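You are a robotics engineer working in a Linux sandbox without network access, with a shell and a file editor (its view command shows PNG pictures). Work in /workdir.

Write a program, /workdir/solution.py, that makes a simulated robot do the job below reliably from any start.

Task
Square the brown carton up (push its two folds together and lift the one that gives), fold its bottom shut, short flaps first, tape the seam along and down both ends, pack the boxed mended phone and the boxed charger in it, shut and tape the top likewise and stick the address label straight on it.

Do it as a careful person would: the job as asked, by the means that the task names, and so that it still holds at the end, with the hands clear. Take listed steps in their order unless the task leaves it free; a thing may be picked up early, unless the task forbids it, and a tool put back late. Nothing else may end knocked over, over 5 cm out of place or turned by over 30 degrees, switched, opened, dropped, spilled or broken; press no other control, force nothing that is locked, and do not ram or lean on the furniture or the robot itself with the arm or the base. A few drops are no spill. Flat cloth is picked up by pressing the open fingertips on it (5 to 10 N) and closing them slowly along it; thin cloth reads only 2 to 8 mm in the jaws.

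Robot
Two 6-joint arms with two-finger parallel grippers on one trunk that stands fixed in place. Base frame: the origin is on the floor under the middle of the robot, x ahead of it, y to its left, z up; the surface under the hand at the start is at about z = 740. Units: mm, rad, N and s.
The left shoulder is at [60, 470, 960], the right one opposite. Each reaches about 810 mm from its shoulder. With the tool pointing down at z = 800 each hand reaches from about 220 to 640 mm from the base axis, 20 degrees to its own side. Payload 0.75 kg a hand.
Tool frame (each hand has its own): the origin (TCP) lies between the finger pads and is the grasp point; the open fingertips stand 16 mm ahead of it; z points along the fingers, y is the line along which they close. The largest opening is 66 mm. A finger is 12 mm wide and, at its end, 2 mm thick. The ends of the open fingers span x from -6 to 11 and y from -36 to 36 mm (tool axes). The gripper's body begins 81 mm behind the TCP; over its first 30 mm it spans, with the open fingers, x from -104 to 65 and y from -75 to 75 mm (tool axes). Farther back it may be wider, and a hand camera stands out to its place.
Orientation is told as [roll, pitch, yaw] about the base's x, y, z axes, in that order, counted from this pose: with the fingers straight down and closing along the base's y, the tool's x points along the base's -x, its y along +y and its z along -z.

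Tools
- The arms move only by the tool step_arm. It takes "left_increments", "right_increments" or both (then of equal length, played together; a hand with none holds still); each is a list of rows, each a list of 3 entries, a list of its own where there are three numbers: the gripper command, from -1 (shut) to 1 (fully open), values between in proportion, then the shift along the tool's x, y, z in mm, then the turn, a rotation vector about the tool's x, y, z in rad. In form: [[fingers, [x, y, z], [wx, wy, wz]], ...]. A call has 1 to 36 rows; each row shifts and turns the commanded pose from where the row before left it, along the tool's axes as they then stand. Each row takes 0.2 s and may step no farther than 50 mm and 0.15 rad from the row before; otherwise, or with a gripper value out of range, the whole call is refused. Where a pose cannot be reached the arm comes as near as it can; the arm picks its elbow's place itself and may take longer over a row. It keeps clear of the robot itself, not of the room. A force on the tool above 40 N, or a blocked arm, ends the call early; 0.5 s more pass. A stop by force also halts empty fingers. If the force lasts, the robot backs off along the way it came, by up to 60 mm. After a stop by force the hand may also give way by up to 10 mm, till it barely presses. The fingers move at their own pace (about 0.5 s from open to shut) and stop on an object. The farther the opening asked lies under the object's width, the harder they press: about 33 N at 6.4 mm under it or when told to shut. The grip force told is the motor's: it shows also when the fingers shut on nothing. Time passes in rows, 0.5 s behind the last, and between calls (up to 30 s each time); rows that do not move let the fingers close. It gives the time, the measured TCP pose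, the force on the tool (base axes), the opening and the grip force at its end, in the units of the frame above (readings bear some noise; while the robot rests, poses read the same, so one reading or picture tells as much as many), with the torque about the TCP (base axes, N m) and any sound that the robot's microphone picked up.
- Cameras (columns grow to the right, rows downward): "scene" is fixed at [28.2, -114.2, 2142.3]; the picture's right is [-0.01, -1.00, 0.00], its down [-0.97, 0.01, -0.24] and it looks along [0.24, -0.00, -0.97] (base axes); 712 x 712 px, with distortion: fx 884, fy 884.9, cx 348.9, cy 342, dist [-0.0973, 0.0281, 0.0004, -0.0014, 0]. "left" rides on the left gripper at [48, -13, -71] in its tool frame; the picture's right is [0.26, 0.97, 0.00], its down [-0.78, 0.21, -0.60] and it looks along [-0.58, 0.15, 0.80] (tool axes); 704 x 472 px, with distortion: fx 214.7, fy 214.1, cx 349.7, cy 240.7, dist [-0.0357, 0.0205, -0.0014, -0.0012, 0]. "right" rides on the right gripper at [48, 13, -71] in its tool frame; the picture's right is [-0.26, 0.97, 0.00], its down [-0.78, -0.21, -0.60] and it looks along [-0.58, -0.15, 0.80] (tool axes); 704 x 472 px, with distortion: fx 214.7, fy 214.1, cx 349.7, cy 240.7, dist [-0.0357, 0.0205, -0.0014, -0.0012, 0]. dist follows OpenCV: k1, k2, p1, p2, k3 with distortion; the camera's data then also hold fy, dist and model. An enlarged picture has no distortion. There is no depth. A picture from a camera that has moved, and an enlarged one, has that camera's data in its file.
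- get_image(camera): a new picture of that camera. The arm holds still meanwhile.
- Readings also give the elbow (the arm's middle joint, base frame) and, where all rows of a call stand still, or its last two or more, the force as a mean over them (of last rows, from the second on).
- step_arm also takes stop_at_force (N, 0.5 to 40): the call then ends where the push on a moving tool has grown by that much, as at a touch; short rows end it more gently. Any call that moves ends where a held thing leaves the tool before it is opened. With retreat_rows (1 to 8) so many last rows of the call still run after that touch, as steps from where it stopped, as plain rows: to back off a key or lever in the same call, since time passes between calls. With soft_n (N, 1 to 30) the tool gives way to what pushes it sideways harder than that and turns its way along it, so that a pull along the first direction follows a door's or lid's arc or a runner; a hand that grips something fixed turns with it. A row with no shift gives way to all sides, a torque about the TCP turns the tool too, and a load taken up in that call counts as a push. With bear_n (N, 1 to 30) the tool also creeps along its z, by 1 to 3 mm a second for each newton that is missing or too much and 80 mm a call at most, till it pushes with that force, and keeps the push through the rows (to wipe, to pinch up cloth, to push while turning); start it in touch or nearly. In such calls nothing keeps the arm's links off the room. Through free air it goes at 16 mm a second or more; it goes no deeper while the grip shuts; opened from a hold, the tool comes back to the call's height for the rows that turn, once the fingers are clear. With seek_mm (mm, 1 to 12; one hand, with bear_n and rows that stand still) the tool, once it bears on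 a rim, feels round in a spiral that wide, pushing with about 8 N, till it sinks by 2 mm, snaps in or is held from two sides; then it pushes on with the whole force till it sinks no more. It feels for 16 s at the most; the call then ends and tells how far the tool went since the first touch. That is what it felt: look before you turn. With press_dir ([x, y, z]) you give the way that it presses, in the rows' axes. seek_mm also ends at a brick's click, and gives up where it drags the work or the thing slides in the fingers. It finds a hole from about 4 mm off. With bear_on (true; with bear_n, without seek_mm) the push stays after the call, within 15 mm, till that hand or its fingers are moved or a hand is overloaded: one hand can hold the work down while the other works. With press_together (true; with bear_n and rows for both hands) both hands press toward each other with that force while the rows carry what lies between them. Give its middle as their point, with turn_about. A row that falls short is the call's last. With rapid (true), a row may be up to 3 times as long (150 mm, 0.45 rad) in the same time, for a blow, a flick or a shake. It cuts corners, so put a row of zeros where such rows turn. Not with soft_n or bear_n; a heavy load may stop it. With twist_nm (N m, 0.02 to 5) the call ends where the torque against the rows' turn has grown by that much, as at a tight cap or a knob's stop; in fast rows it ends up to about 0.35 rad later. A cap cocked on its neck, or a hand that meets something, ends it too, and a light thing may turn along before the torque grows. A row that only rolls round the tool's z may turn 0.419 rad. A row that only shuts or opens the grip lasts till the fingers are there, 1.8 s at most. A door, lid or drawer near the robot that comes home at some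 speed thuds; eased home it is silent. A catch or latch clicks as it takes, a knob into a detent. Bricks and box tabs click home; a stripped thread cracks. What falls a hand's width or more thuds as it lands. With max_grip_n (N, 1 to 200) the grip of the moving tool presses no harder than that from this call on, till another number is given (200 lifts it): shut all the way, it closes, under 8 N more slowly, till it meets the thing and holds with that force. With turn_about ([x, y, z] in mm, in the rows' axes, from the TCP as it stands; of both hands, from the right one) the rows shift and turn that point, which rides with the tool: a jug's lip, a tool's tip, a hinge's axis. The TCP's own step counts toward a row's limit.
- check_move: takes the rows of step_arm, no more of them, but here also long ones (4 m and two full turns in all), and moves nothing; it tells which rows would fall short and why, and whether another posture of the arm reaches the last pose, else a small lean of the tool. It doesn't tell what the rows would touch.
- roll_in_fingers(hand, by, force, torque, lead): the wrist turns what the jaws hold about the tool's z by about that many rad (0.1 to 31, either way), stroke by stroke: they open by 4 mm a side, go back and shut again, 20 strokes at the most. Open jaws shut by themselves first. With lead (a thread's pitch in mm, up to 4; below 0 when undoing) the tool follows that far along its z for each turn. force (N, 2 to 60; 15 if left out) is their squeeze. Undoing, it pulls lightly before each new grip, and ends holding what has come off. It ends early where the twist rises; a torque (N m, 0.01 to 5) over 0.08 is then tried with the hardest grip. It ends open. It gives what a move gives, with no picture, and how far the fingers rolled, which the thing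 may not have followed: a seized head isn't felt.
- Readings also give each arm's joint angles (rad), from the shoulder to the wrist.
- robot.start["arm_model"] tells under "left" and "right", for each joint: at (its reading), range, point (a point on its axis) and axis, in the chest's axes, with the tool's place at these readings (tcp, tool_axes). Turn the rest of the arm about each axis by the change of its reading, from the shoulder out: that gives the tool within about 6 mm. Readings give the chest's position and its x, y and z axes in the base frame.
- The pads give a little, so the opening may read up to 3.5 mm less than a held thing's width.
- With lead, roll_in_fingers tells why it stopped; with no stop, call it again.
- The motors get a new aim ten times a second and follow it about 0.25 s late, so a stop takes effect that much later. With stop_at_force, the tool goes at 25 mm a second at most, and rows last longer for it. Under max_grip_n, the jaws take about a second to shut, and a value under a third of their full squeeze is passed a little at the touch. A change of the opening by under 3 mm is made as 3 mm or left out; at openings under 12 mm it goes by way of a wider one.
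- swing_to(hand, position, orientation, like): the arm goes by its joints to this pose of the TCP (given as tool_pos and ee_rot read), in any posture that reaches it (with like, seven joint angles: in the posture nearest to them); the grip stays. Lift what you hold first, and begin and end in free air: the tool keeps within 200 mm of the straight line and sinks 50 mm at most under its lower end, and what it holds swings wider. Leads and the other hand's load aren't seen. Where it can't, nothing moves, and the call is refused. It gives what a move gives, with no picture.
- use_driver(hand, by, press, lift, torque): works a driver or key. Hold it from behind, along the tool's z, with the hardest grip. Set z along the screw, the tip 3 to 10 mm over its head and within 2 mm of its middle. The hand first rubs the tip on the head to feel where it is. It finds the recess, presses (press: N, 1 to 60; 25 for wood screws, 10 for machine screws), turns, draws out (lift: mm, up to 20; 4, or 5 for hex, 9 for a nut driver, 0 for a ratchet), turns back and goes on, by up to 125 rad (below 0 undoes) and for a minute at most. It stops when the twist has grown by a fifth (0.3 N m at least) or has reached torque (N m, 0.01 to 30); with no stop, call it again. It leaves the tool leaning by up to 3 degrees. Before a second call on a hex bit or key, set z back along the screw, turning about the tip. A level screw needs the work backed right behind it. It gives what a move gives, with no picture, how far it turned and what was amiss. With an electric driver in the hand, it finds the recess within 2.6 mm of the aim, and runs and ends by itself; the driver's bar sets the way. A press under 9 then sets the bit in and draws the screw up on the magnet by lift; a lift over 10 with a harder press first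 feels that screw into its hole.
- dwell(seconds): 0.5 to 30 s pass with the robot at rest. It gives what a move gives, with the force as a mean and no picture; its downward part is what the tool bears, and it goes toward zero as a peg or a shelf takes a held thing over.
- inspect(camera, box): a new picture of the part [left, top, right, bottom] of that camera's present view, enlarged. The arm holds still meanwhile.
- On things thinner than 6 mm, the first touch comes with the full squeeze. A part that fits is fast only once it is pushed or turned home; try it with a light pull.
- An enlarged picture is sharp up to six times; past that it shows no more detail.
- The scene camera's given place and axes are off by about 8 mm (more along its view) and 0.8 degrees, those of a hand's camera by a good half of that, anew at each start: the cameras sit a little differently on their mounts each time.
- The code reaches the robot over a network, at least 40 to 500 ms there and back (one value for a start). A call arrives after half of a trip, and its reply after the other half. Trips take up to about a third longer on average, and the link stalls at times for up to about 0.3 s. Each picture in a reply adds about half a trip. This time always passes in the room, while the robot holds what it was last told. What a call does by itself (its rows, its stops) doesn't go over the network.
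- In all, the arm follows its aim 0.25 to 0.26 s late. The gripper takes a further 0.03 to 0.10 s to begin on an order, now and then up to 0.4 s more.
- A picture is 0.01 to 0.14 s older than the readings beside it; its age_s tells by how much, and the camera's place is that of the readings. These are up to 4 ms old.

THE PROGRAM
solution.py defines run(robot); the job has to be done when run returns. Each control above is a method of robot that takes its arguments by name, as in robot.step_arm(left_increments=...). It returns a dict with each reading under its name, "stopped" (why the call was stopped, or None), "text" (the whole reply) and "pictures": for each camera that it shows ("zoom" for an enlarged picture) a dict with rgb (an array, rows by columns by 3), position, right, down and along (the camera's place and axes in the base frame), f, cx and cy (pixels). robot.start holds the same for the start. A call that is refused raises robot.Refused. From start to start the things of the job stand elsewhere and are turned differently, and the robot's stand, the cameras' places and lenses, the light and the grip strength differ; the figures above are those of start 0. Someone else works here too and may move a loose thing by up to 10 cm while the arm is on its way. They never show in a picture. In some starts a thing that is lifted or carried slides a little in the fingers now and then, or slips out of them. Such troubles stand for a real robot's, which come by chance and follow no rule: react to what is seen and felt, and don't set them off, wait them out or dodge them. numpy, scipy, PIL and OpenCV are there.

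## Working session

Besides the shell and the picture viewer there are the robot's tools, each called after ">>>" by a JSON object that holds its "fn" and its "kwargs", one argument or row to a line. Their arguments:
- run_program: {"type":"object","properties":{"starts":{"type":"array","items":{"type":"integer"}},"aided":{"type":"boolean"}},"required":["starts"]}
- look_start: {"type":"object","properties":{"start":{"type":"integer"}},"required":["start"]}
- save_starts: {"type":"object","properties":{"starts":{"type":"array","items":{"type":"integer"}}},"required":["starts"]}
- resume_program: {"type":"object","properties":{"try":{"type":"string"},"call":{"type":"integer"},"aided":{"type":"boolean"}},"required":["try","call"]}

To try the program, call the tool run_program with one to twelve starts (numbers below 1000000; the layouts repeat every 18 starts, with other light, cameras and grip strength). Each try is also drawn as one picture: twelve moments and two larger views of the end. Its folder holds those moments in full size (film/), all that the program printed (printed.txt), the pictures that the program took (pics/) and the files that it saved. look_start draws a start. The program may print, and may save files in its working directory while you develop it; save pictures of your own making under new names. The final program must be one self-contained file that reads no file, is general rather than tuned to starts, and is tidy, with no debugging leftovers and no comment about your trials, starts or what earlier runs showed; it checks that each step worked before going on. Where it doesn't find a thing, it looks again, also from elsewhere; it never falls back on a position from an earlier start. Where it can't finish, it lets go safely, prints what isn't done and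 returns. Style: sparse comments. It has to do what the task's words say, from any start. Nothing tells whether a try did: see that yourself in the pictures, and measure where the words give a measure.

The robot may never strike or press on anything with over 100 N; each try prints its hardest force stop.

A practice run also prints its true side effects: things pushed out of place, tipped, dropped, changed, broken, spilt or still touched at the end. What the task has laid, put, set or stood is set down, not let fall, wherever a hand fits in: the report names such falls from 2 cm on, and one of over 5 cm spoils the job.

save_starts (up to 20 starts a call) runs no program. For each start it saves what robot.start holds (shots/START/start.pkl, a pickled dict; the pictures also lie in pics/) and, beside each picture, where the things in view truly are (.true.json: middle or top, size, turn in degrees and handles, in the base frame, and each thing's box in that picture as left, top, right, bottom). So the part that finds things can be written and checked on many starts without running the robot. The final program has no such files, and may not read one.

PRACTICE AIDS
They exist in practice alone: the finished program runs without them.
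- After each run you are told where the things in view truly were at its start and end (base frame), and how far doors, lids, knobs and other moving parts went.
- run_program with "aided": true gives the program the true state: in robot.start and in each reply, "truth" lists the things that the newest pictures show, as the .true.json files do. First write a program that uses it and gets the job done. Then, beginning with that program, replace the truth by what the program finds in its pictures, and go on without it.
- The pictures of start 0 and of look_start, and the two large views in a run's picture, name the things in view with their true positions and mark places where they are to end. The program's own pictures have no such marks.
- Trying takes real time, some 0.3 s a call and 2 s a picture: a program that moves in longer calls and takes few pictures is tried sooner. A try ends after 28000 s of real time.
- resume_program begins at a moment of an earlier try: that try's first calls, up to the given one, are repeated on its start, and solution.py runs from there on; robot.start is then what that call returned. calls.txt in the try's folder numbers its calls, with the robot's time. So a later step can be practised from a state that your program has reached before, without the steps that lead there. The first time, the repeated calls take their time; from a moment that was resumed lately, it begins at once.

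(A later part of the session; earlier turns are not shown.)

```bash
cd /workdir && cat src/c_things.py src/d_plan.py
```

```text
# ------------------------------------------------------------------ things

CARD, FLAP, FLAT_TOP = 3.6, 75.5, 12.6
HALF_LONG, HALF_WIDE, HALF_HIGH = 110.0, 75.0, 50.5
RIM_UPRIGHT = TABLE + 2 * HALF_HIGH + 1.5
RIM_ON_FLAPS = TABLE + 2 * HALF_HIGH + FLAP
FLOOR = TABLE + 8
ITEMS = {'charger': vec(85, 50, 30), 'phone': vec(140, 45, 50)}
LABEL, LABEL_HEIGHT = vec(115, 76.5), 75.0

# The gun's axes: from the handle's end towards the head, towards the roll, and off the side plate.
ROLLER, ROLL, GRASP = vec(295, -33.5, 0), vec(190, 26, 0), vec(112, 0, 0)
PLATE = np.c_[[(299, -29), (292, -37), (208, -17), (116, -15), (116, 43), (220, 43), (299, -29)], [-28] * 7]
GUN_WEIGHT, GUN_BOXES = 4.3, ('gun', 'roll')
# How it can lie (on its plate, overturned, on edge roll down or up), the height of its roll and a red spot on it.
GUN_RESTS = [(np.eye(3), 29, ROLL), (turn(Y, -4) @ turn(X, 180), 29, X * 65),
             (turn(Y, -20) @ turn(X, -90), 54.5, X * 65), (turn(Y, -7) @ turn(X, 90), 59.5, X * 65)]

Frame = namedtuple('Frame', 'p R')
SQUARE_HOLD = Frame(-DOWN @ GRASP, DOWN)


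class Placed:
    """A carton's place on the table: u runs along its long walls, v across them."""

    @property
    def u(self):
        return heading(self.az)

    @property
    def v(self):
        return heading(self.az + 90)

    def at(self, along, aside=0, up=0):
        return vec(self.x, self.y, self.level + up) + self.u * along + self.v * aside

    def towards(self, goal, t):
        x, y, az = (1 - t) * vec(*self[:3]) + t * vec(*goal[:3])
        return self._replace(x=x, y=y, az=az)

    def off(self, other):
        return max(np.hypot(self.x - other.x, self.y - other.y), 2 * abs(wrap(self.az - other.az, 180)))


class Lying(Placed, namedtuple('Lying', 'x y az angle')):
    """On the long wall whose middle is at x, y; the walls' angle is 2 when flat and 90 when square."""
    level = TABLE

    def facing(self, _):
        return self

    def fold(self, angle):
        c, s = cos_sin(angle)
        return self.at(HALF_LONG + 2 * HALF_WIDE * c, 0, 2 * HALF_WIDE * s)

    def hull(self):
        c, s = np.multiply(cos_sin(self.angle), HALF_WIDE)
        return Box(self.at(c, 0, s + 2), turn(Z, self.az), vec(HALF_LONG + abs(c) + CARD * s / HALF_WIDE, HALF_HIGH + FLAP, s + CARD))


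class Standing(Placed, namedtuple('Standing', 'x y az level shorts longs skew', defaults=((0, 0), (0, 0), 0))):
    """On end, with the rim at level; the upper flaps' angles (-u, +u and -v, +v) are 0 upright and 90 shut."""

    def facing(self, az):
        """The same carton, with u taken the way that lies nearer to az."""
        order = 1 if abs(wrap(self.az - az)) <= 90 else -1
        return self._replace(az=az + wrap(self.az - az, 180), shorts=self.shorts[::order], longs=self.longs[::order])

    def hull(self):
        top = self.level + max(CARD, FLAP * cos_sin(min(self.shorts + self.longs, key=abs))[0] + 2)
        splay = max(0, -FLAP * cos_sin(min(self.longs))[1])
        return flat_box(self.x, self.y, self.az, 2 * (HALF_LONG + CARD), 2 * (HALF_WIDE + CARD + splay), top)


def gun_boxes(gun):
    return {'gun': Box(gun.p + gun.R @ vec(153.5, -15, 0), gun.R, vec(153.5, 31, 29)),
            'roll': Box(gun.p + gun.R @ ROLL, gun.R, vec(48, 53, 29))}


def gun_balls(held=SQUARE_HOLD):
    roll = [(*ROLL + heading(a) * 36 + Z * z, 21) for a in range(0, 360, 45) for z in (-13, 13)]
    head = [(s, t, z, 18) for s, t in ((262, -8), (293, -30)) for z in (-14, 14)]
    balls = np.array([(s, 0, 0, 16) for s in (10, 35, 60, 85)] + roll + head, float)
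    return np.c_[held.p + balls[:, :3] @ held.R.T, balls[:, 3]]


def box_balls(held, half):
    radius = half[1:].max()
    return np.array([(*held.p + held.R[:, 0] * s, radius * 1.2) for s in np.linspace(-1, 1, 5) * (half[0] - radius / 2)])


def feeder_box(label):
    return flat_box(*(label.p + label.R[:, 0] * 26)[:2], azimuth(label.R[:, 0]), 118, 120, TABLE + LABEL_HEIGHT)


def outline(box, spacing=30):
    """Points along a box's edges, as balls without a radius."""
    points = []
    for k in range(3):
        t = np.linspace(-1, 1, int(2 * box.half[k] / spacing) + 2)
        points += [np.roll(np.c_[t, np.full((len(t), 2), corner)], k, 1) for corner in product((-1, 1), repeat=2)]
    points = box.centre + np.vstack(points) * box.half @ box.R.T
    return np.c_[points, np.zeros(len(points))]


# -------------------------------------------------------------- hand poses

def held_pose(origin, axes, held, grip=None, push=ZERO):
    """The hand's pose that gives a held thing this place and these axes."""
    R = axes @ held.R.T
    return Pose(origin - R @ held.p, R, grip, push)


def drag_poses(flat, grasp, height=0, force=0):
    """Both hands' fingertips on the flat carton; grasp tells how the left hand leans and is turned."""
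    az, tilt, mount = grasp
    return (tip(flat.at(-80, 0, 9 + height), hand(lean(heading(az), tilt), heading(az), X * mount), -1.0, -Z * force),
            tip(flat.at(170, 0, FLAT_TOP + height), hand(lean(Y, 12), Y, X), -1.0, -Z * force))


def fold_poses(flat, angle, squeeze, left_lean, right_lean, mount):
    """The left fingertip on the table behind one fold, a right finger's pad against the other."""
    u = flat.u
    R = hand(lean(-u, right_lean), u, flat.v)
    pad = flat.fold(angle) + Z * np.interp(angle, (22, 60), (5, -1)) - u * (0.6 * squeeze - 2)
    return (tip(flat.at(0.4 * squeeze - HALF_LONG - 2), hand(lean(u, left_lean), u, flat.v * mount), -1.0),
            tip(pad + R[:, 1] * 33, R, 1.0))


# Walls' angle, how much closer than the folds the hands are sent, and the hands' leans.
RAISING = [(7, 28, 28, 12), (14, 28, 28, 14), (22, 24, 28, 16), (30, 20, 28, 16), (40, 14, 28, 16),
           (50, 10, 30, 16), (60, 7, 33, 15), (70, 6, 38, 14), (80, 5, 42, 13), (88, 5, 45, 12)]


def top_pose(flat, angle, press, tilt=-20, grip=-0.6):
    """The right fingertips on the upper long wall."""
    R, gap = hand(lean(flat.u, tilt), flat.u, flat.v), 33 * (grip + 1)
    height = 2 * CARD - press + max(0, gap * R[2, 1])
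    return tip(flat.fold(angle) - flat.u * 67 + Z * height - R[:, 1] * gap / 2, R, grip)


def clamp_poses(middle, axis, half, gap, back, closing, tilt):
    """Both hands' fingertips against two opposite walls; the left hand pushes along the axis."""
    c, s = cos_sin(tilt)
    return tuple(tip(middle - d * (half + CARD + gap + 6 * abs(s)), hand(d * c - back[0] * s, closing, back[1]), 0.3)
                 for d in (axis, -axis))


def carrying(pose, keys, hover, leave):
    """A way for both hands, with the carton's hull: hover, close in, clamp, carry, let go and leave."""
    (angle, height, t), (last_angle, last_height, last_t) = keys[0], keys[-1]
    return zip(*[pose(angle, height + rise, t, gap) for rise, gap in (hover, (0, hover[1]), (0, 10))],
               *[pose(*key, -6) for key in keys],
               *[pose(last_angle, last_height + rise, last_t, gap) for rise, gap in ((0, 10), leave)])


def carried(start, goal, t, height):
    x, y = (1 - t) * start[:2] + t * vec(goal.x, goal.y)
    return vec(x, y, TABLE + height)


def standing_way(tube, goal):
    """The tube, clamped by its end walls and tipped so that its bottom comes up."""
    def pose(angle, height, t, gap):
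        R = turn(Z, tube.az + t * (goal.az - tube.az)) @ turn(X, -angle)
        middle = carried(tube.at(HALF_WIDE * cos_sin(tube.angle)[0]), goal, t, height)
        back = R @ unit(Z - Y)
        return (clamp_poses(middle + R @ vec(0, -15, 25), R[:, 0], HALF_LONG, gap, (back, back), R @ (Y + Z), 10),
                Box(middle, R, vec(HALF_LONG + CARD, HALF_HIGH + FLAP, HALF_WIDE + CARD)))
    return carrying(pose, [(0, 78.6, 0), (0, 100, 0), (15, 135, 0.1), (30, 155, 0.3), (45, 165, 0.5), (60, 165, 0.7),
                           (75, 160, 0.9), (90, 140, 1), (90, 126, 1)], (40, 30), (30, 40))


def flipping_way(carton, goal):
    """The carton, clamped by its long walls and rolled over."""
    def pose(angle, height, t, gap):
        R = turn(Z, carton.az + t * (goal.az - carton.az)) @ turn(Y, -angle)
        middle, up = carried(carton.at(0), goal, t, height), R[:, 2]
        return (clamp_poses(middle - up * 5, -R[:, 1], HALF_WIDE, gap, (up, -up), R[:, 0], 12 - 24 * angle / 180),
                Box(middle - up * 36, R, vec(HALF_LONG + CARD, HALF_WIDE + CARD, 90)))
    return carrying(pose, [(0, 126, 0), (0, 150, 0), (0, 195, 0), (15, 200, 0.1), (30, 200, 0.2), (45, 200, 0.3), (90, 190, 0.6),
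                           (135, 165, 0.9), (160, 125, 1), (180, 69, 1), (180, 54, 1)], (40, 20), (40, 25))


def shifting_way(carton, goal):
    """The carton, clamped high on two walls and set down elsewhere."""
    def pose(_, height, t, gap):
        now = carton.towards(goal, t)
        axis, half = (now.u, HALF_LONG) if goal.az < -45 else (-now.v, HALF_WIDE)
        return clamp_poses(now.at(0, 0, height - 20), axis, half, gap, (Z, Z), across(axis), 12), now.hull()
    return carrying(pose, [(0, 0, 0), (0, 12, 0), (0, 12, 1), (0, 0, 1)], (40, 25), (40, 25))


def short_poses(carton, angle, radius=40, off=0):
    c, s = cos_sin(angle)
    tilt = np.interp(angle, [0, 90, 120, 150, 170], [32, 18, 12, 2, 0])
    return tuple(tip(carton.at(0, 20, -CARD) + out * HALF_LONG + (Z * c - out * s) * radius + (out * c + Z * s) * (4 + off),
                     hand(lean(-out, tilt) + carton.v * 0.18, carton.u, carton.v), -1.0) for out in (-carton.u, carton.u))


def long_poses(carton, angle, radius=46, off=0):
    c, s = cos_sin(angle)
    return tuple(tip(carton.at(0) + out * HALF_WIDE + (Z * c - out * s) * radius + (out * c + Z * s) * (5 + off),
                     hand(lean(-out, 42), carton.v, carton.u), -1.0) for out in (carton.v, -carton.v))


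def splay_poses(carton, aside, up, tilt):
    return tuple(tip(carton.at(0, 0, up) + out * aside, hand(lean(-out, tilt), carton.u, out), 0.3)
                 for out in (carton.v, -carton.v))


SPLAYING = [(60, 120, 25), (44, 90, 25), (44, 52, 25), (62, 52, 22), (89, 53, 12), (107, 45, 8), (118, 35, 8),
            (107, 45, 8), (89, 53, 12), (70, 95, 25)]


def swivel_pose(carton, goal, flap, mount, t, height=0, grip=-1.0, along=0):
    """A long flap (0: -v, 1: +v) pinched to drag the carton round to the goal: hand pose and its hull."""
    now = carton.towards(goal, t)
    out = now.v * (2 * flap - 1)
    c, s = cos_sin(carton.longs[flap])
    up = Z * c - out * s
    point = now.at(along) + out * (HALF_WIDE + CARD / 2) + up * (50 + height)
    return tip(point, hand(-up, out, across(out) * mount), grip), now.hull()


def item_grasp(item, way_round, tilt, roll):
    """From above across the item's width: the hand's pose, and the item's place in that hand."""
    axes = turn(Z, azimuth(item.R[:, 0]) + way_round)
    pose = tip(item.centre + axes @ vec(10, 0, item.half[2] - 16), axes @ turn(X, roll) @ hand(lean(X, tilt), Y, X), 1.0)
    return pose, Frame(pose.R.T @ (item.centre - pose.p), pose.R.T @ axes)


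def item_pose(centre, axes, held):
    """The hand's pose for a held item; the fingers stay level even if it sits askew between them."""
    return held_pose(centre, axes @ spin(0, -np.arctan(held.R[1, 2] / held.R[1, 1])), held)


def hold_pose(carton, height=0, force=0, aside=False):
    """Two left fingertips on the long flaps: astride the seam, or beside it to let the roller by."""
    d = heading(carton.az + (-85 if aside else -42))
    point = carton.at(-20, 54, 7 + height) if aside else carton.at(-45, 0, 7 + height)
    return tip(point, hand(lean(d, 45), across(d), Z), 1.0, -(Z + carton.u * 0.15 * aside) * force)


def lift_way(gun, held=SQUARE_HOLD):
    """Rolls the gun up on its head, since it would swing in the fingers if it were lifted flat."""
    way = []
    for roll, pitch, yaw, *shift in [(0, 0, 0), (0, 6, 0), (15, 14, 0), (30, 20, -4), (45, 24, -8), (55, 26, -12), (62, 28, -16),
                                     (65, 30, -20, -20, 10, 35), (80, 50, -25, -70, 60, 100), (90, 75, -25, -110, 130, 170)]:
        axes = gun.R @ turn(Z, yaw) @ turn(Y, pitch) @ turn(X, roll)
        low = 29 * abs(axes[2, 2]) + 12 * norm(axes[2, :2])
        roller = vec(*(gun.p + gun.R @ ROLLER)[:2], TABLE + low) + vec(*shift or ZERO)
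        way.append(held_pose(roller - axes @ ROLLER, axes, held))
    return way


def dangle_pose(gun, along, mount, tilt=0, pitch=0, shift=ZERO):
    """The fingers from above on the handle, which turns between them as the gun is raised on its head."""
    s, (cos, sin) = unit(gun.R[:, 0] * (1, 1, 0)), cos_sin(pitch)
    return Pose(gun.p + gun.R[:, 0] * along + (s * (1 - cos) + Z * sin) * 262 + shift, hand(lean(s, tilt), across(s), s * mount))


def homing_way(gun, home, mount, tilt, detour):
    """The hand stays upright: it lifts the handle until the gun hangs, turns it, and lays it on its plate at home."""
    out = (dangle_pose(gun, 55, mount).p - SHOULDER['right']) * (1, 1, 0)
    inwards = out * min(0, 460 / norm(out) - 1)
    up = [dangle_pose(gun, 55, mount, tilt * (1 - t), 0, (Z * 300 + inwards * t) * t) for t in np.linspace(0, 1, 4)]
    short = max(0, norm((home.p + home.R[:, 0] * 320 - SHOULDER['right'])[:2]) - 470)
    down = [dangle_pose(home, 37, mount * np.sign(gun.R[2, 2]), tilt, pitch, home.R[:, 0] * (pitch / 4 - short * (pitch > 12)) + Z * rise)
            for pitch, tilt, rise in ((90, 0, 35), (90, 14, 25), (78, 14, 0), (60, 6, 0), (45, 0, 0), (30, 0, 0), (15, 0, 0), (10, 0, 0), (0, 0, 0))]
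    angle = wrap(azimuth(down[0].R[:, 1]) - azimuth(up[-1].R[:, 1]))
    angle -= 360 * detour * np.sign(angle)
    return up + [Pose(up[-1].p * (1 - t) + down[0].p * t, turn(Z, angle * t) @ up[-1].R) for t in np.arange(1, 6) / 6] + down


def nudging_way(gun, shifts, tilt, mount):
    """A shut fingertip at these places off the middle of the roll, coming from and leaving upwards."""
    middle = gun.p + gun.R @ ROLL
    out = heading(azimuth(middle - SHOULDER['right']))
    return [tip(middle + shift, hand(lean(out, tilt), out, across(out) * mount), -1.0)
            for shift in [shifts[0] + Z * 70, *shifts, shifts[-1] + Z * 70]]


def roller_pose(carton, held, along, up, tilt, wring=0, push=ZERO, yaw=0):
    """The roller on the seam's line, with the gun hanging in the seam's plane; the hand is wrung on beyond that."""
    s = lean(carton.u, tilt)
    axes = turn(Z, yaw) @ np.c_[s, np.cross(-carton.v, s), -carton.v]
    pose = held_pose(carton.at(along, 0, up) - axes @ ROLLER, axes, held, -1.0, push)
    return pose._replace(R=turn(axes[:, 2], wring) @ pose.R)


TAPING = [(138, -25, 0), (138, -52, 0), (124, -52, 0, -20), (124, 24, 0), (30, 16, 3), (-50, 16, 16), (-108, 17, 22), (-122, 17, 45),
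          (-133, 3, 62), (-134, -16, 63), (-124, -48, 56, 15), (-125, -49, 38, 15), (-142, -40, 40), (-150, 40, 40), (-100, 80, 20)]


def label_pose(centre, long_axis, skew, depth, height, pitch, grip=None):
    """The fingers one above the other at the label's free end, and turned by skew against it."""
    d = turn(Z, skew) @ long_axis
    c, s = cos_sin(pitch)
    return tip(centre - long_axis * (LABEL[0] / 2 - 15) + d * (depth - 15) + Z * height, hand(d * c - Z * s, Z, across(d)), grip)


def dab_pose(carton, along, aside, height, force=0):
    return tip(carton.at(along, aside, 8 + height), hand(lean(carton.v, 25), carton.u, Z), -0.2, -Z * force)


# ---------------------------------------------------------------- planning

Layout = namedtuple('Layout', 'flat items gun label boxes front clutter')
Spots = namedtuple('Spots', 'flat stood bottom taped flipped pack top')
SPLAYED, SHUT, LABEL_ASIDE, LABEL_SKEWS = (-20, -20), (90, 90), 28, (0, -10, -20)
PLAIN_GRASPS = [(0, 12, 0), (180, 12, 0)]
ALL_GRASPS = [(way_round, tilt, roll) for tilt, roll, way_round in product((12, 25, 38), (0, -12, 12), (0, 180))]
PREFERRED = Spots(Lying(365, -120, -90, 2), Standing(380, -110, -90, RIM_ON_FLAPS), Standing(375, -150, 2, RIM_ON_FLAPS),
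                  Standing(375, -150, 2, RIM_ON_FLAPS, SHUT, SHUT), Standing(380, -110, 0, RIM_UPRIGHT),
                  Standing(340, 0, -90, RIM_UPRIGHT, longs=SPLAYED), Standing(385, -150, 1, RIM_UPRIGHT))


def shortfall(value, wanted, unit_):
    return (np.maximum(wanted - value, 0) / unit_) ** 2


class Planner:
    """Chooses where on the table each stage is done, so that the hands reach it and keep off things."""

    def __init__(self, rig, layout):
        self.arm, self.layout = rig.arm, layout
        self.boxes = dict(layout.boxes, platform=PLATFORM, **gun_boxes(layout.gun))
        self.swept, self.room = [], None

    def way(self, side, way, load=None, skip=(), more=(), room=20):
        """The cost of a hand's way: little room in the joints, or little room to things."""
        arm = self.arm[side]
        q = max(arm.along(way), key=lambda q: joint_margin(q).min())
        balls = arm.balls(q, way[0].grip, load).reshape(-1, 4)
        self.swept.append(balls)
        boxes = [box for name, box in self.boxes.items() if name not in skip] + list(more)
        return shortfall(joint_margin(q).min(), 0.25, 0.08) + shortfall(gaps_to(boxes, balls), room, 8).sum()

    def ways(self, pairs):
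        return sum(self.way(side, way) for side, way in zip(SIDES, zip(*pairs)))

    def bodies(self, hulls):
        balls = np.vstack([outline(hull) for hull in hulls])
        self.swept.append(balls)
        return shortfall(gaps_to(self.boxes.values(), balls), 20, 6).sum()

    def rests(self, carton, overhang):
        near = outline(carton.hull(), 999)[:, 0].min()
        return self.bodies([carton.hull()]) + shortfall(near, self.layout.front - overhang, 8)

    def choose(self, options, cost, liking=0.3):
        """The cheapest option, with a liking for the early ones, and its cost."""
        mark = len(self.swept)
        best = options[np.argmin([cost(option) + liking * k for k, option in enumerate(options)])]
        del self.swept[mark:]
        return best, cost(best)

    def drag_grasp(self, flat, goal):
        return self.choose([(az, tilt, mount) for tilt, az, mount in product((33, 20, 45), (-70, -50, -90, -20, 0), (1, -1))],
                           lambda grasp: self.ways([drag_poses(flat.towards(goal, t), grasp) for t in (0, 0.5, 1)]), 0.05)

    def fold_mount(self, flat):
        return self.choose((1, -1), lambda mount: self.ways([fold_poses(flat, *k, mount) for k in [(2, -20, 28, 12)] + RAISING[3::3]]))

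    def swivel_mount(self, side, carton, goal, flap):
        return self.choose((1, -1), lambda mount: self.way(side, [swivel_pose(carton, goal, flap, mount, t, 60 * (t in (0, 1)))[0]
                                                                  for t in np.linspace(0, 1, 5)]))

    def label_skew(self, carton):
        label, place = self.layout.label, carton.at(0, LABEL_ASIDE, CARD)
        costs = [self.way('left', [label_pose(label.p, label.R[:, 0], skew, *k, 0) for k in ((-30, 50, 30), (15, 0, 15))], skip=['feeder'])
                 + self.way('left', [label_pose(place, carton.u, skew, *k, 24, -0.6) for k in ((15, 70), (15, 5), (-30, 30))])
                 + abs(skew) / 40 for skew in LABEL_SKEWS]
        return LABEL_SKEWS[np.argmin(costs)], min(costs)

    def squaring(self, flat):
        slide = [self.layout.flat.towards(flat, t) for t in (0.5, 1)]
        return (self.fold_mount(flat)[1] + self.rests(flat, 35) + self.bodies([k.hull() for k in slide]) / 4
                + self.way('right', [top_pose(flat, 100, 10, 12, 1), top_pose(flat, 100, 10, 12), top_pose(flat, 131, 8)]))

    def standing(self, flat, stood):
        poses, hulls = standing_way(flat._replace(angle=90), stood)
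        return self.ways(poses) + self.bodies(hulls[3:-2:2])

    def shorts(self, carton):
        return self.ways([short_poses(carton, *k) for k in ((0, 60, 35), (0, -12, 20), (90,), (170,))]) + self.rests(carton, 10)

    def swivel(self, side, carton, goal, flap):
        hulls = [swivel_pose(carton, goal, flap, 1, t)[1] for t in np.linspace(0, 1, 7)[1:-1]]
        near = min(outline(hull, 999)[:, 0].min() for hull in hulls)
        return self.swivel_mount(side, carton, goal, flap)[1] + self.bodies(hulls) + shortfall(near, self.layout.front - 40, 8)

    def sealing(self, carton):
        way = [roller_pose(carton, SQUARE_HOLD, *k, yaw=-1) for k in TAPING]
        stretch = max(norm((pose.p - SHOULDER['right'])[:2]) for pose in way)
        return (self.ways([long_poses(carton, *k) for k in ((-20, 55, 45), (0, -12, 20), (90,))]) + self.rests(carton, 30)
                + self.way('left', [hold_pose(carton, 58), hold_pose(carton), hold_pose(carton, aside=True)])
                + self.way('right', way, gun_balls(), skip=GUN_BOXES) + shortfall(-stretch, -585, 7))

    def flipping(self, taped, flipped):
        poses, hulls = flipping_way(taped, flipped)
        return (self.ways(poses) + self.bodies(hulls[3:-2:2]) + self.rests(flipped._replace(longs=SPLAYED), 10)
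                + self.ways([splay_poses(flipped, *k) for k in SPLAYING[::3]]))

    def packing(self, carton):
        way = [item_grasp(Box(carton.at(*k), turn(Z, carton.az + 90), ITEMS['phone'] / 2), *PLAIN_GRASPS[0])[0]
               for k in ((-18, 0, 115), (38, 0, -70))]
        return (self.shorts(carton) + self.way('left', way, skip=ITEMS)
                + sum(self.grasp(name, self.boxes[name], [carton.hull()])[1] for name in ITEMS if name in self.boxes))

    def labelling(self, carton):
        return self.sealing(carton) + self.label_skew(carton)[1] + self.way('right', [dab_pose(carton, a, LABEL_ASIDE, 40) for a in (-40, 40)])

    def packed(self, stage):
        """A stage's cost when the items no longer lie on the table."""
        def cost(*spots):
            boxes, self.boxes = self.boxes, {name: box for name, box in self.boxes.items() if name not in ITEMS}
            total, self.boxes = stage(*spots), boxes
            return total
        return cost

    def stages(self):
        """Each stage's cost, with the spots that it depends on."""
        return [(self.squaring, 0), (self.standing, 0, 1), (self.shorts, 1), (lambda a, b: self.swivel('right', a, b, 0), 1, 2),
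                (self.sealing, 2), (lambda a, b: a.off(b) / 20, 2, 3), (self.flipping, 3, 4),
                (lambda a, b: self.swivel('left', a._replace(longs=SPLAYED), b.facing(90), 1), 4, 5),
                (self.packing, 5), (self.packed(lambda a, b: self.swivel('left', a.facing(90), b, 1)), 5, 6),
                (self.packed(self.labelling), 6)]

    def improve(self, spots, steps, span):
        spots, known = list(spots), {}

        def cost(k, spot):
            trial = spots[:k] + [spot] + spots[k + 1:]
            total = (spot.off(PREFERRED[k]) / 100) ** 2 + ((spot.az - PREFERRED[k].az) / 15) ** 2
            for i, (stage, *needs) in enumerate(self.stages()):
                if k in needs:
                    key = (i, *[trial[n] for n in needs])
                    if key not in known:
                        known[key] = stage(*key[1:])
                    total += known[key]
            self.swept.clear()
            return total

        for step, k in product(steps, range(len(spots))):
            spot, offsets = spots[k], np.arange(-span, span + 1) * step
            spot = min([spot._replace(x=spot.x + dx, y=spot.y + dy) for dx in (0, step, -step) for dy in offsets], key=lambda s: cost(k, s))
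            spots[k] = min([spot._replace(az=spot.az + d) for d in (0, 2.5, -2.5)], key=lambda s: cost(k, s))
        return Spots(*spots)

    def grasp(self, name, item, more, options=PLAIN_GRASPS):
        def cost(option):
            pose = item_grasp(item, *option)[0]
            return (self.way('left', [moved(pose, Z * 70), pose], skip=[name], more=more, room=10)
                    + 0.5 * (1 + pose.R[:, 0] @ heading(-20)))
        return self.choose(options, cost)

    def parking(self, name, item, carton):
        """Where an item is out of the work's way; where it lies, if that will do."""
        others = [box for other, box in self.boxes.items() if other != name]
        if gaps_to([item], self.room)[0] > 12 and self.grasp(name, item, [carton.hull()])[1] < 3:
            return item
        best = np.inf, None
        places = [item._replace(centre=vec(x, y, item.centre[2]), R=turn(Z, az))
                  for x, y, az in product(range(210, 560, 15), range(60, 480, 15), (0, -30, -60, -90, 30, 60))]
        for place in sorted(places, key=lambda place: norm(place.centre - item.centre)):
            cost = norm(place.centre - item.centre) / 100
            if cost > best[0]:
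                break
            needs = [place._replace(half=half) for half in (place.half + 5, vec(25, 50, place.half[2]))]
            if gaps_to(needs, self.layout.clutter).min() > 2:
                cost += shortfall(gaps_to(others, np.vstack([outline(box, 15) for box in needs])), 15, 6).sum()
                if cost < best[0]:
                    cost += shortfall(gaps_to([place], self.room)[0], 20, 12)
                if cost < best[0]:
                    best = min(best, (cost + self.grasp(name, place, [carton.hull()])[1], place), key=lambda k: k[0])
        if best[1] is None:
            raise Failed(f'no room to set the {name} aside')
        return best[1]

    def gun_way(self, way, hull, load=None):
        strain = max(self.arm['right'].strain(q).max() for q in self.arm['right'].along(way))
        return self.way('right', way, load, GUN_BOXES, [hull], 10) + shortfall(-strain, -12, 0.3)

    def gun_room(self, balls, hull):
        return shortfall(gaps_to([hull] + [box for name, box in self.boxes.items() if name not in GUN_BOXES], balls), 0, 8).sum()

    def liftable(self, gun, hull):
        costs = [self.gun_way(lift_way(place), hull, gun_balls()) for place in (gun, self.layout.gun)]
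        return gun.R[2, 2] > 0.5 and costs[0] < costs[1] + 3

    def homing(self, gun, hull):
        def cost(way):
            hanging = np.array([(*pose.p - Z * down, radius) for pose in way[3:10] for down, radius in ((150, 75), (240, 40))])
            return self.gun_way(way, hull) + self.gun_room(hanging, hull) / 3
        return self.choose([homing_way(gun, self.layout.gun, mount, tilt, detour)
                            for tilt, detour, mount in product((0, 20, -20), (0, 1), (1, -1))], cost, 0.1)

    def nudging(self, gun, shifts, hull):
        return self.choose([nudging_way(gun, shifts, *k) for k in product((15, 25, 38), (1, -1))], lambda way: self.gun_way(way, hull))

    def tipping(self, gun, hull):
        """A fingertip's way that tips the gun off its edge, onto its plate if there is room for that."""
        def way(side):
            return self.nudging(gun, [side * 58 + Z * 28, Z * 25 - side * 18], hull)

        def cost(side):
            return way(side)[1] + self.gun_room(gun_balls(gun) * (1, 1, 0, 1) + (*Z * (TABLE + 29) - side * 75, 0), hull)
        return way(self.choose([gun.R[:, 2], -gun.R[:, 2]], cost)[0])[0]

    def dragging(self, gun, hull):
        """A fingertip's way that drags the gun to where its handle can be taken."""
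        def way(shift):
            return self.nudging(gun, [Z * 34, Z * 28, Z * 28 + shift], hull)

        def cost(shift):
            swept = np.vstack([gun_balls(gun._replace(p=gun.p + shift * t)) for t in (0.33, 0.67, 1)])
            return way(shift)[1] + self.gun_room(swept, hull) + self.homing(gun._replace(p=gun.p + shift), hull)[1]
        return way(self.choose([heading(az) * far for far in (80, 160, 240, 320) for az in range(0, 360, 30)], cost, 0.03)[0])[0]

    def arrange(self):
        """The carton's spots, and the items' places meanwhile."""
        spots = self.improve(self.improve(PREFERRED, (40, 40), 4), (20, 20, 10), 1)
        for stage, *needs in self.stages()[:9]:
            stage(*[spots[n] for n in needs])
        room = np.vstack(self.swept)
        self.room = room[room[:, 2] - room[:, 3] < TABLE + 80]
        for name in ('phone', 'charger'):
            self.boxes[name] = self.parking(name, self.layout.items[name], spots.pack)
        spots = self.improve(spots, (10, 10, 10), 1)
        return spots, {name: self.boxes.pop(name) for name in ITEMS}
```

```bash
cd /workdir && cat src/f_sight.py; ls runs/086_start4 runs/086_start4/film
```

```text
# ------------------------------------------------------------------- sight

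def carton_boxes(middle, u, v, angle, upper, lower):
    """Walls and flaps as slabs; the flaps' angles go -u, +u, -v, +v."""
    up, boxes = np.cross(u, v), []
    w = u * cos_sin(angle)[0] + v * cos_sin(angle)[1]
    side = np.cross(w, up)
    walls = [(u * HALF_LONG * s, side * s, w, HALF_WIDE, CARD) for s in (-1, 1)] + [(w * HALF_WIDE * s, v * s, u, HALF_LONG, 0) for s in (-1, 1)]
    for (offset, out, along, half, drop), *angles in zip(walls, upper, lower):
        centre = middle + offset + out * CARD / 2
        boxes.append(Box(centre, np.array([along, out, up]).T, vec(half + 1.5, CARD / 2, HALF_HIGH - drop)))
        for end, (c, s) in zip((up, -up), map(cos_sin, angles)):
            d = end * c - out * s
            boxes.append(Box(centre + end * (HALF_HIGH - drop) + d * 38, np.array([along, out * c + end * s, d]).T,
                             vec(half - 3, CARD / 2, 38)))
    return boxes


def lying_shape(carton):
    c, s = np.multiply(cos_sin(carton.angle), HALF_WIDE)
    return Shape(carton_boxes(carton.at(c, 0, CARD + s), carton.u, Z, carton.angle, [0] * 4, [0] * 4))


def standing_shape(carton):
    tape = [Box(carton.at(0, 0, 3.2), turn(Z, carton.az), vec(HALF_LONG, 24, 0.6))] * (carton.longs == SHUT)
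    return Shape(tape + carton_boxes(carton.at(0, 0, -HALF_HIGH), carton.u, carton.v, 90 - carton.skew,
                                     carton.shorts + carton.longs, [90 * (carton.level == RIM_UPRIGHT)] * 4))


def rims(gun, *arcs):
    return np.vstack([arc(gun.p + gun.R @ (centre + Z * z), gun.R, *rest) for centre, z, *rest in arcs])


def drum_lines(gun, centre, radius, count):
    """The outline of a drum that lies on its round side, as seen from above."""
    n = gun.R[:, 2]
    rim = gun.p + gun.R @ centre + radius * np.array([lean(across(n), a) for a in np.linspace(90, 270, count)])
    return polyline(np.vstack([rim + n * 25, rim[::-1] - n * 25, rim[:1] + n * 25]))


def gun_shape(gun):
    if gun.R[2, 2] > 0.5:
        lines = [rims(gun, (ROLL, 25, 54.5, 24), (ROLL, 25, 38.4, 18), (ROLL, 25, 36.8, 18), (ROLL, 28, 14.5, 8), (ROLLER, 27, 12.5, 7))]
    elif gun.R[2, 2] < -0.5:
        lines = [polyline(gun.p + PLATE @ gun.R.T), rims(gun, (ROLL, -25, 54.5, 10, 20, 160))]
    else:
        lines = [drum_lines(gun, ROLL, 54.5, 8), drum_lines(gun, ROLLER, 12.5, 3)]
    return Shape([Box(gun.p + gun.R @ vec(65.7, 0.5, 0), gun.R, vec(64.5, 10.8, 16.5))], np.vstack(lines))


def held_gun_shape(gun):
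    """What the camera of the hand that holds it makes out."""
    gun = gun._replace(p=gun.p + gun.R @ SEEN_AHEAD)
    return Shape([], np.vstack([rectangle(gun.p + gun.R @ vec(64, 0, 13.4), *(gun.R[:, :2] * (64, 11)).T),
                                rims(gun, (ROLL, 24, 54.7, 12, 175, 365), (ROLL, 24, 37.8, 10, 175, 365),
                                     (ROLL, 28.6, 14.4, 5, 175, 365), (ROLLER, 25.6, 12.3, 4, -100, 100))]))


def rectangle(centre, along, aside):
    return polyline(centre + vec((1, 1), (1, -1), (-1, -1), (-1, 1), (1, 1)) @ [along, aside])


def label_lines(label):
    return rectangle(label.p, *(label.R[:, :2] * LABEL / 2).T)


def hanging_label_shape(arm, skew, along, aside, twist, droop, roll):
    up = arm.R[:, 1] * np.sign(arm.R[2, 1])
    d = turn(up, twist - skew) @ arm.R[:, 2]
    side = turn(d, roll) @ np.cross(up, d)
    spine = [arm.p + arm.R[:, 2] * TIP + d * (along - 15) + side * aside]
    for bend in (0, 0.45, 0.75, 0.92, 1):
        spine.append(spine[-1] + turn(side, droop * bend) @ d * LABEL[0] / 5)
    left, right = (spine + side * LABEL[1] * k for k in (0.5, -0.5))
    return Shape([], polyline(np.vstack([left, right[::-1], left[:1]])))


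def feeder_shape(label):
    return Shape([], np.vstack([label_lines(label), rectangle(label.p + label.R @ vec(30, 0, -2), *(label.R[:, :2] * (54.5, 59.3)).T)[[0, 1, 3]]]))


def leaflet_shape(leaflet):
    return Shape([], rectangle(leaflet.p + leaflet.R[:, 2] * 152.5, leaflet.R[:, 1] * 211, leaflet.R[:, 2] * 152.5))


# x holds a thing's x, y and azimuth and what else gives its shape; make turns these into the thing.
Model = namedtuple('Model', 'name make shape x spread level')


def carton_model(carton):
    if isinstance(carton, Lying):
        return Model('carton', Lying, lying_shape, carton, (6, 6, 2, 4), carton.hull().centre[2])

    def make(x, y, az, skew, *flaps):
        return Standing(x, y, az, carton.level, flaps[:2] or SHUT, flaps[2:] or SHUT, skew)
    loose = (carton.shorts + carton.longs) * (carton.longs != SHUT)
    return Model('carton', make, standing_shape, (*carton[:3], carton.skew, *loose), [6, 6, 2, 2] + [6] * len(loose), carton.level)


def item_models(name, guess, base):
    """The item on either of its long faces."""
    def model(half):
        return Model(name, lambda x, y, az: Box(vec(x, y, base + half[2]), turn(Z, az), half), lambda box: Shape([box]),
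                     placing(*guess[:2]), (5, 5, 3), base + 2 * half[2])
    half = ITEMS[name] / 2
    return [model(half) for half in sorted([half, half[[0, 2, 1]]], key=lambda half: norm(half - guess.half))]


def gun_model(guess, Q, height, spot):
    level = TABLE + height + Q[2] @ (spot - ROLL)

    def make(x, y, az):
        return Frame(vec(x, y, level) - turn(Z, az) @ Q @ spot, turn(Z, az) @ Q)
    return Model('gun', make, gun_shape, placing(guess.p + guess.R @ spot, guess.R), (5, 5, 2), level + 20)


def label_model(place, height, shape):
    return Model('label', lambda x, y, az: Frame(vec(x, y, height), turn(Z, az)), shape, place, (5, 5, 2), height)


def feeder_model(place):
    return label_model(place, TABLE + LABEL_HEIGHT, feeder_shape)


def leaflet_model(place):
    def make(x, y, az):
        return Frame(vec(x, y, TABLE), turn(Z, az) @ turn(Y, 29))
    return Model('leaflet', make, leaflet_shape, place, (6, 6, 2), TABLE + 60)


def placing(p, R):
    return (*p[:2], azimuth(R[:, 0]))


def fitted(model, pictures, x=None, **options):
    return refine(pictures, lambda *x: model.shape(model.make(*x)), model.x if x is None else x, model.spread, **options)


# A thing's tones less the table's, weighted like this, exceed 1.
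COLOURS = {'phone': vec(0, -1.5, -1.5), 'charger': vec(0, -3, 3), 'gun': vec(0, 2, -2)}
OWN_BOXES = {'gun': GUN_BOXES, 'label': ('feeder',)}
SURE, LIKELY = 0.55, 0.36
SEEN_AHEAD = vec(5.5, 0, 0)


class Sight:
    """Finds things in pictures, and sees how the work has come out."""

    def __init__(self, rig):
        self.rig, self.eyes = rig, Eyes(rig)
        self.table, self.found, self.doubted = {}, {}, {}
        self.last = self.near = None

    def edges(self, view, *names):
        """A view's edges, with the arms and all but the named things in the way."""
        skip = [box for name in names for box in OWN_BOXES.get(name, [name])]
        return Edges(view, [box for name, box in dict(self.rig.boxes, carton=self.rig.hull).items() if name not in skip],
                     np.vstack([arm.balls(arm.q) for arm in self.rig.arm.values()]))

    def close_up(self, model, x, whole=None):
        points = segments(model.shape(model.make(*x))).reshape(-1, 3)
        self.near = self.edges(self.eyes.zoom((points.min(0) + points.max(0)) / 2, 250, whole), model.name)
        return self.near

    def glance(self, camera, *names):
        picture = self.edges(self.eyes.picture(camera), *names)
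        points = grid(vec(410, -130, TABLE), (110, 280), 10)
        if picture.sees(points).sum() > 100 or camera not in self.table:
            self.table[camera] = np.median(picture.at(points[picture.sees(points)]), 0)
        return picture

    def glances(self, model):
        """The scene camera's view, and then a hand's from above one place after another."""
        yield self.glance('scene', model.name)
        for x, y in [model.x[:2]] + [(400, y) for y in (250, 20, -230, -480)]:
            side, point = SIDES[int(y < 0)], vec(np.clip(x, 300, 600), y, TABLE)
            out = heading(azimuth(point - SHOULDER[side]))
            along = lean(out, np.interp(norm(point - SHOULDER[side]), (450, 750), (5, 35)))
            with suppress(Failed):
                self.rig.park(SIDES[side == 'left'])
                self.rig.enter(side, [Pose(point - along * 270, hand(along, across(out), out), 1.0)])
                yield self.glance(side, model.name)

    def colour(self, name, picture, points):
        """How strongly the thing's colour shows around each point of a grid."""
        return cv2.blur((picture.at(points) - self.table[picture.view.camera]) @ COLOURS[name] * picture.sees(points), (5, 5))

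    def patches(self, model, picture, reach):
        """Sets of places within reach where the thing may be: where its colour is, if it has one."""
        points = grid(vec(*model.x[:2], model.level), reach)
        if model.name not in COLOURS:
            return [points.reshape(-1, 3)]
        colour = self.colour(model.name, picture, points)
        mask = cv2.dilate((colour > max(1, 0.65 * colour.max())).astype(np.uint8), np.ones((7, 7)))
        _, labels, stats, _ = cv2.connectedComponentsWithStats(mask)
        return [points[labels == k] for k in 1 + np.argsort(-stats[1:, 4])[:6]]

    def likeliest(self, models, picture, patches, turns):
        """Models and their fits, the best first."""
        found = []
        for model in models:
            def shape(*x):
                return model.shape(model.make(*x, *model.x[3:]))
            starts = [x for places in patches(model) for x in search(picture, shape, places, model.x[2] + turns)]
            found += [(model, fitted(model, [picture], (*x, *model.x[3:]))) for x in [model.x[:3]] + starts]
        return sorted(found, key=lambda k: -k[1].score)

    def find(self, models, reach, turns):
        """The thing as one of its models has it: where it is expected, or else wherever it is seen."""
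        fit = fitted(models[0], [self.close_up(models[0], models[0].x)])
        if fit.score > SURE:
            return self.keep(models[0], fit)
        for picture in self.glances(models[0]):
            found = self.likeliest(models, picture, lambda model: self.patches(model, picture, reach), turns)[:3]
            near = self.close_up(found[0][0], found[0][1].x, picture.view)
            model, fit = max([(model, fitted(model, [near], fit.x)) for model, fit in found], key=lambda k: k[1].score)
            if fit.score > LIKELY:
                return self.keep(model, fit)
        raise Failed(f'the {model.name} was not found')

    def keep(self, model, fit):
        self.found[model.name] = model._replace(x=fit.x), fit.score
        return model.make(*fit.x)

    def survey(self):
        rig = self.rig
        self.eyes.calibrate()
        self.glance('scene')
        leaflet = self.find([leaflet_model((650, -200, 0))], (180, 220), np.arange(-12, 13, 2))
        rig.boxes['leaflet'] = Box(leaflet.p + leaflet.R @ vec(22, 0, 153), leaflet.R, vec(24, 212, 154))
        label = self.label(Frame(vec(550, 150, TABLE), np.eye(3)))
        rig.boxes['feeder'] = feeder_box(label)
        fixed = dict(rig.boxes)
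        items = {name: self.item(name, Box(vec(400, 150, TABLE), np.eye(3), size / 2)) for name, size in ITEMS.items()}
        gun = self.gun(Frame(vec(250, -500, TABLE), np.eye(3)), GUN_RESTS[:1])
        rig.boxes.update(items, **gun_boxes(gun))
        flat = self.last = self.find([carton_model(Lying(400, -100, -90, 2))], (190, 220), np.arange(-39, 40, 3))
        rig.park()
        return Layout(flat, items, gun, label, fixed, *self.bare_table(items))

    def bare_table(self, items):
        """The table's front edge, and the points where it is not seen to be bare."""
        picture, points = self.glance('scene'), grid(vec(400, 100, TABLE), (300, 500))
        tone = picture.at(points) - self.table['scene']
        taken = ~picture.sees(points) | (tone[..., 0] < -0.25) & (tone[..., 1] + tone[..., 2] < -0.25) | (tone[..., 0] < -0.8)
        taken &= ~hidden(points, picture.view.c, [box._replace(half=box.half + 5) for box in items.values()])
        taken = cv2.morphologyEx(taken.astype(np.uint8), cv2.MORPH_OPEN, np.ones((3, 3))) > 0
        clutter = points[::3, ::3][taken[::3, ::3]]
        return np.median(points[taken.argmin(0), 0, 0]), np.c_[clutter, np.zeros(len(clutter))]

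    def carton(self, guess):
        """The carton, which is near the guess unless a step has left it as it was before."""
        lying = isinstance(self.last, Lying)
        states = [guess, self.last] + ([self.last._replace(angle=30)] if lying else [])
        carton = self.find([carton_model(state) for state in dict.fromkeys(states)], 130, np.arange(-88, 92, 4))
        model = carton_model(carton)
        best = fitted(model, [self.near])
        hinges = [(0, 45, 93)] * 2 + [(-20, 0, 25, 53)] * 2
        for k, angles in [(3, range(2, 115, 16))] if isinstance(carton, Lying) else zip(range(4, len(best.x)), hinges):
            for angle in angles:
                if abs(best.x[k] - angle) > 15:
                    other = fitted(model, [self.near], np.r_[best.x[:k], angle, best.x[k + 1:]], rounds=((8, 1.5), (5, 0.9)))
                    best = other if other.score > best.score + 0.03 else best
        self.last = self.keep(model, best)
        return self.last

    def item(self, name, guess):
        return self.find(item_models(name, guess, TABLE), (350, 600), np.arange(0, 180, 6))

    def gun(self, guess, rests=GUN_RESTS):
        return self.find([gun_model(guess, *rest) for rest in rests], (500, 500), np.arange(0, 360, 3))

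    def label(self, guess):
        return self.find([feeder_model(placing(*guess))], (200, 300), np.arange(-50, 51, 5))

    def confirm(self, name, *sides):
        """Fails if the thing is no longer seen where it was found, unless that doubt has just proved idle."""
        model, score = self.found[name]
        if norm(self.doubted.pop(name, np.inf) - model.x[:2]) < 5:
            return
        for camera in ('scene',) + sides:
            fit = fitted(model, [self.close_up(model, model.x) if camera == 'scene' else self.edges(self.eyes.picture(camera), name)])
            if fit.score > min(0.5, 0.8 * score) and norm(fit.x[:2] - model.x[:2]) < 7:
                return
        self.doubted[name] = model.x[:2]
        raise Failed(f'the {name} may have been moved')

    def in_hand(self, side, held, shape, spread):
        """A held thing's frame in the tool's axes, as that hand's camera sees it."""
        arm, view = self.rig.arm[side], self.eyes.picture(side)
        coarse, fine = Edges(view.reduced(4)), Edges(view.reduced(2))

        def make(*x):
            R = from_rotvec(np.radians(x[3:]))
            return Frame(R @ held.p + x[:3], R @ held.R)

        def seen(*x):
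            p, R = make(*x)
            return shape(Frame(arm.p + arm.R @ p, arm.R @ R))

        best = Fit(np.zeros(6), 0.2, 0)
        for dx, dz, pitch in product((0, -12, 12), (0, 12), (0, -10, 10)):
            start = vec(dx, 0, dz, 0, pitch, 0)
            x = refine([coarse], seen, start, spread, rounds=((10, 1.5), (5, 0.8)), length=10).x
            fit = refine([fine], seen, x, spread, rounds=((6, 1.2), (4, 0.8)), length=7, guess=start)
            best = fit if fit.score > best.score + 0.03 else best
        return make(*best.x * (vec(*spread) > 2))

    def held_item(self, held, half):
        return self.in_hand('left', held, lambda item: Shape([Box(*item, half - 0.5)]), (6, 2, 6, 4, 5, 2))

    def held_gun(self, held):
        return self.in_hand('right', held, held_gun_shape, (6, 2, 6, 1, 4, 5))

    def held_label(self, skew):
        """How far the label has slid along and aside in the left fingers, and has turned there."""
        arm = self.rig.arm['left']
        picture = Edges(self.eyes.zoom(arm.p + arm.R[:, 2] * 50, 170))
        fit = max([refine([picture], lambda *x: hanging_label_shape(arm, skew, *x), (along, aside, twist, 23, -1), (5, 5, 4, 4, 1.5))
                   for along, aside, twist in product((2, 12), (0, -10, 10), (-1, -11, 9))], key=lambda fit: fit.score)
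        return fit.x[:3] if fit.score > 0.45 else None

    def inside(self, name, carton):
        """Where the item lies in the open carton, if it does."""
        picture = Edges(self.near.view, standing_shape(carton).boxes)
        points = grid(vec(carton.x, carton.y, FLOOR + ITEMS[name][2]), (105, 70), 4, turn(Z, carton.az))
        points = points[picture.sees(points)]
        tone = picture.at(points)
        points = points[(tone - np.median(tone, 0)) @ COLOURS[name] > 0.7]
        if len(points) * 16 < 0.3 * ITEMS[name][:2].prod():
            return None
        models = item_models(name, Box(points.mean(0), np.eye(3), ITEMS[name] / 2), FLOOR)
        return self.keep(*self.likeliest(models, picture, lambda _: [points], np.arange(0, 180, 6))[0])

    def taped(self, carton):
        """Whether the seam differs in tone from the card beside it all along."""
        tone = self.near.at(grid(carton.at(0, 0, CARD), (100, 45), 5, turn(Z, carton.az)))[::4]
        return norm(np.median(tone[:, 6:13], 1) - np.median(tone[:, [0, 1, 2, -3, -2, -1]], 1)).min() > 0.06

    def label_at(self, centre, az):
        """The azimuth of a label that lies near there, if one does."""
        model = label_model((*centre[:2], az), centre[2], lambda label: Shape([], label_lines(label)))
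        picture = self.close_up(model, model.x)
        starts = search(picture, lambda *x: model.shape(model.make(*x)), grid(centre, 30, 3).reshape(-1, 3), az + np.arange(-21, 22, 3))
        fit = max([fitted(model, [picture], x) for x in [model.x] + starts], key=lambda fit: fit.score)
        return fit.x[2] if fit.score > 0.5 else None
runs/086_start4:
calls.txt
film
film.png
log.txt
mark_7.pkl
pics
printed.txt
record.pkl
solution.py

runs/086_start4/film:
00_476s.png
01_504s.png
02_506s.png
03_532s.png
04_564s.png
05_606s.png
06_611s.png
07_642s.png
08_643s.png
09_677s.png
10_718s.png
11_732s.png
```

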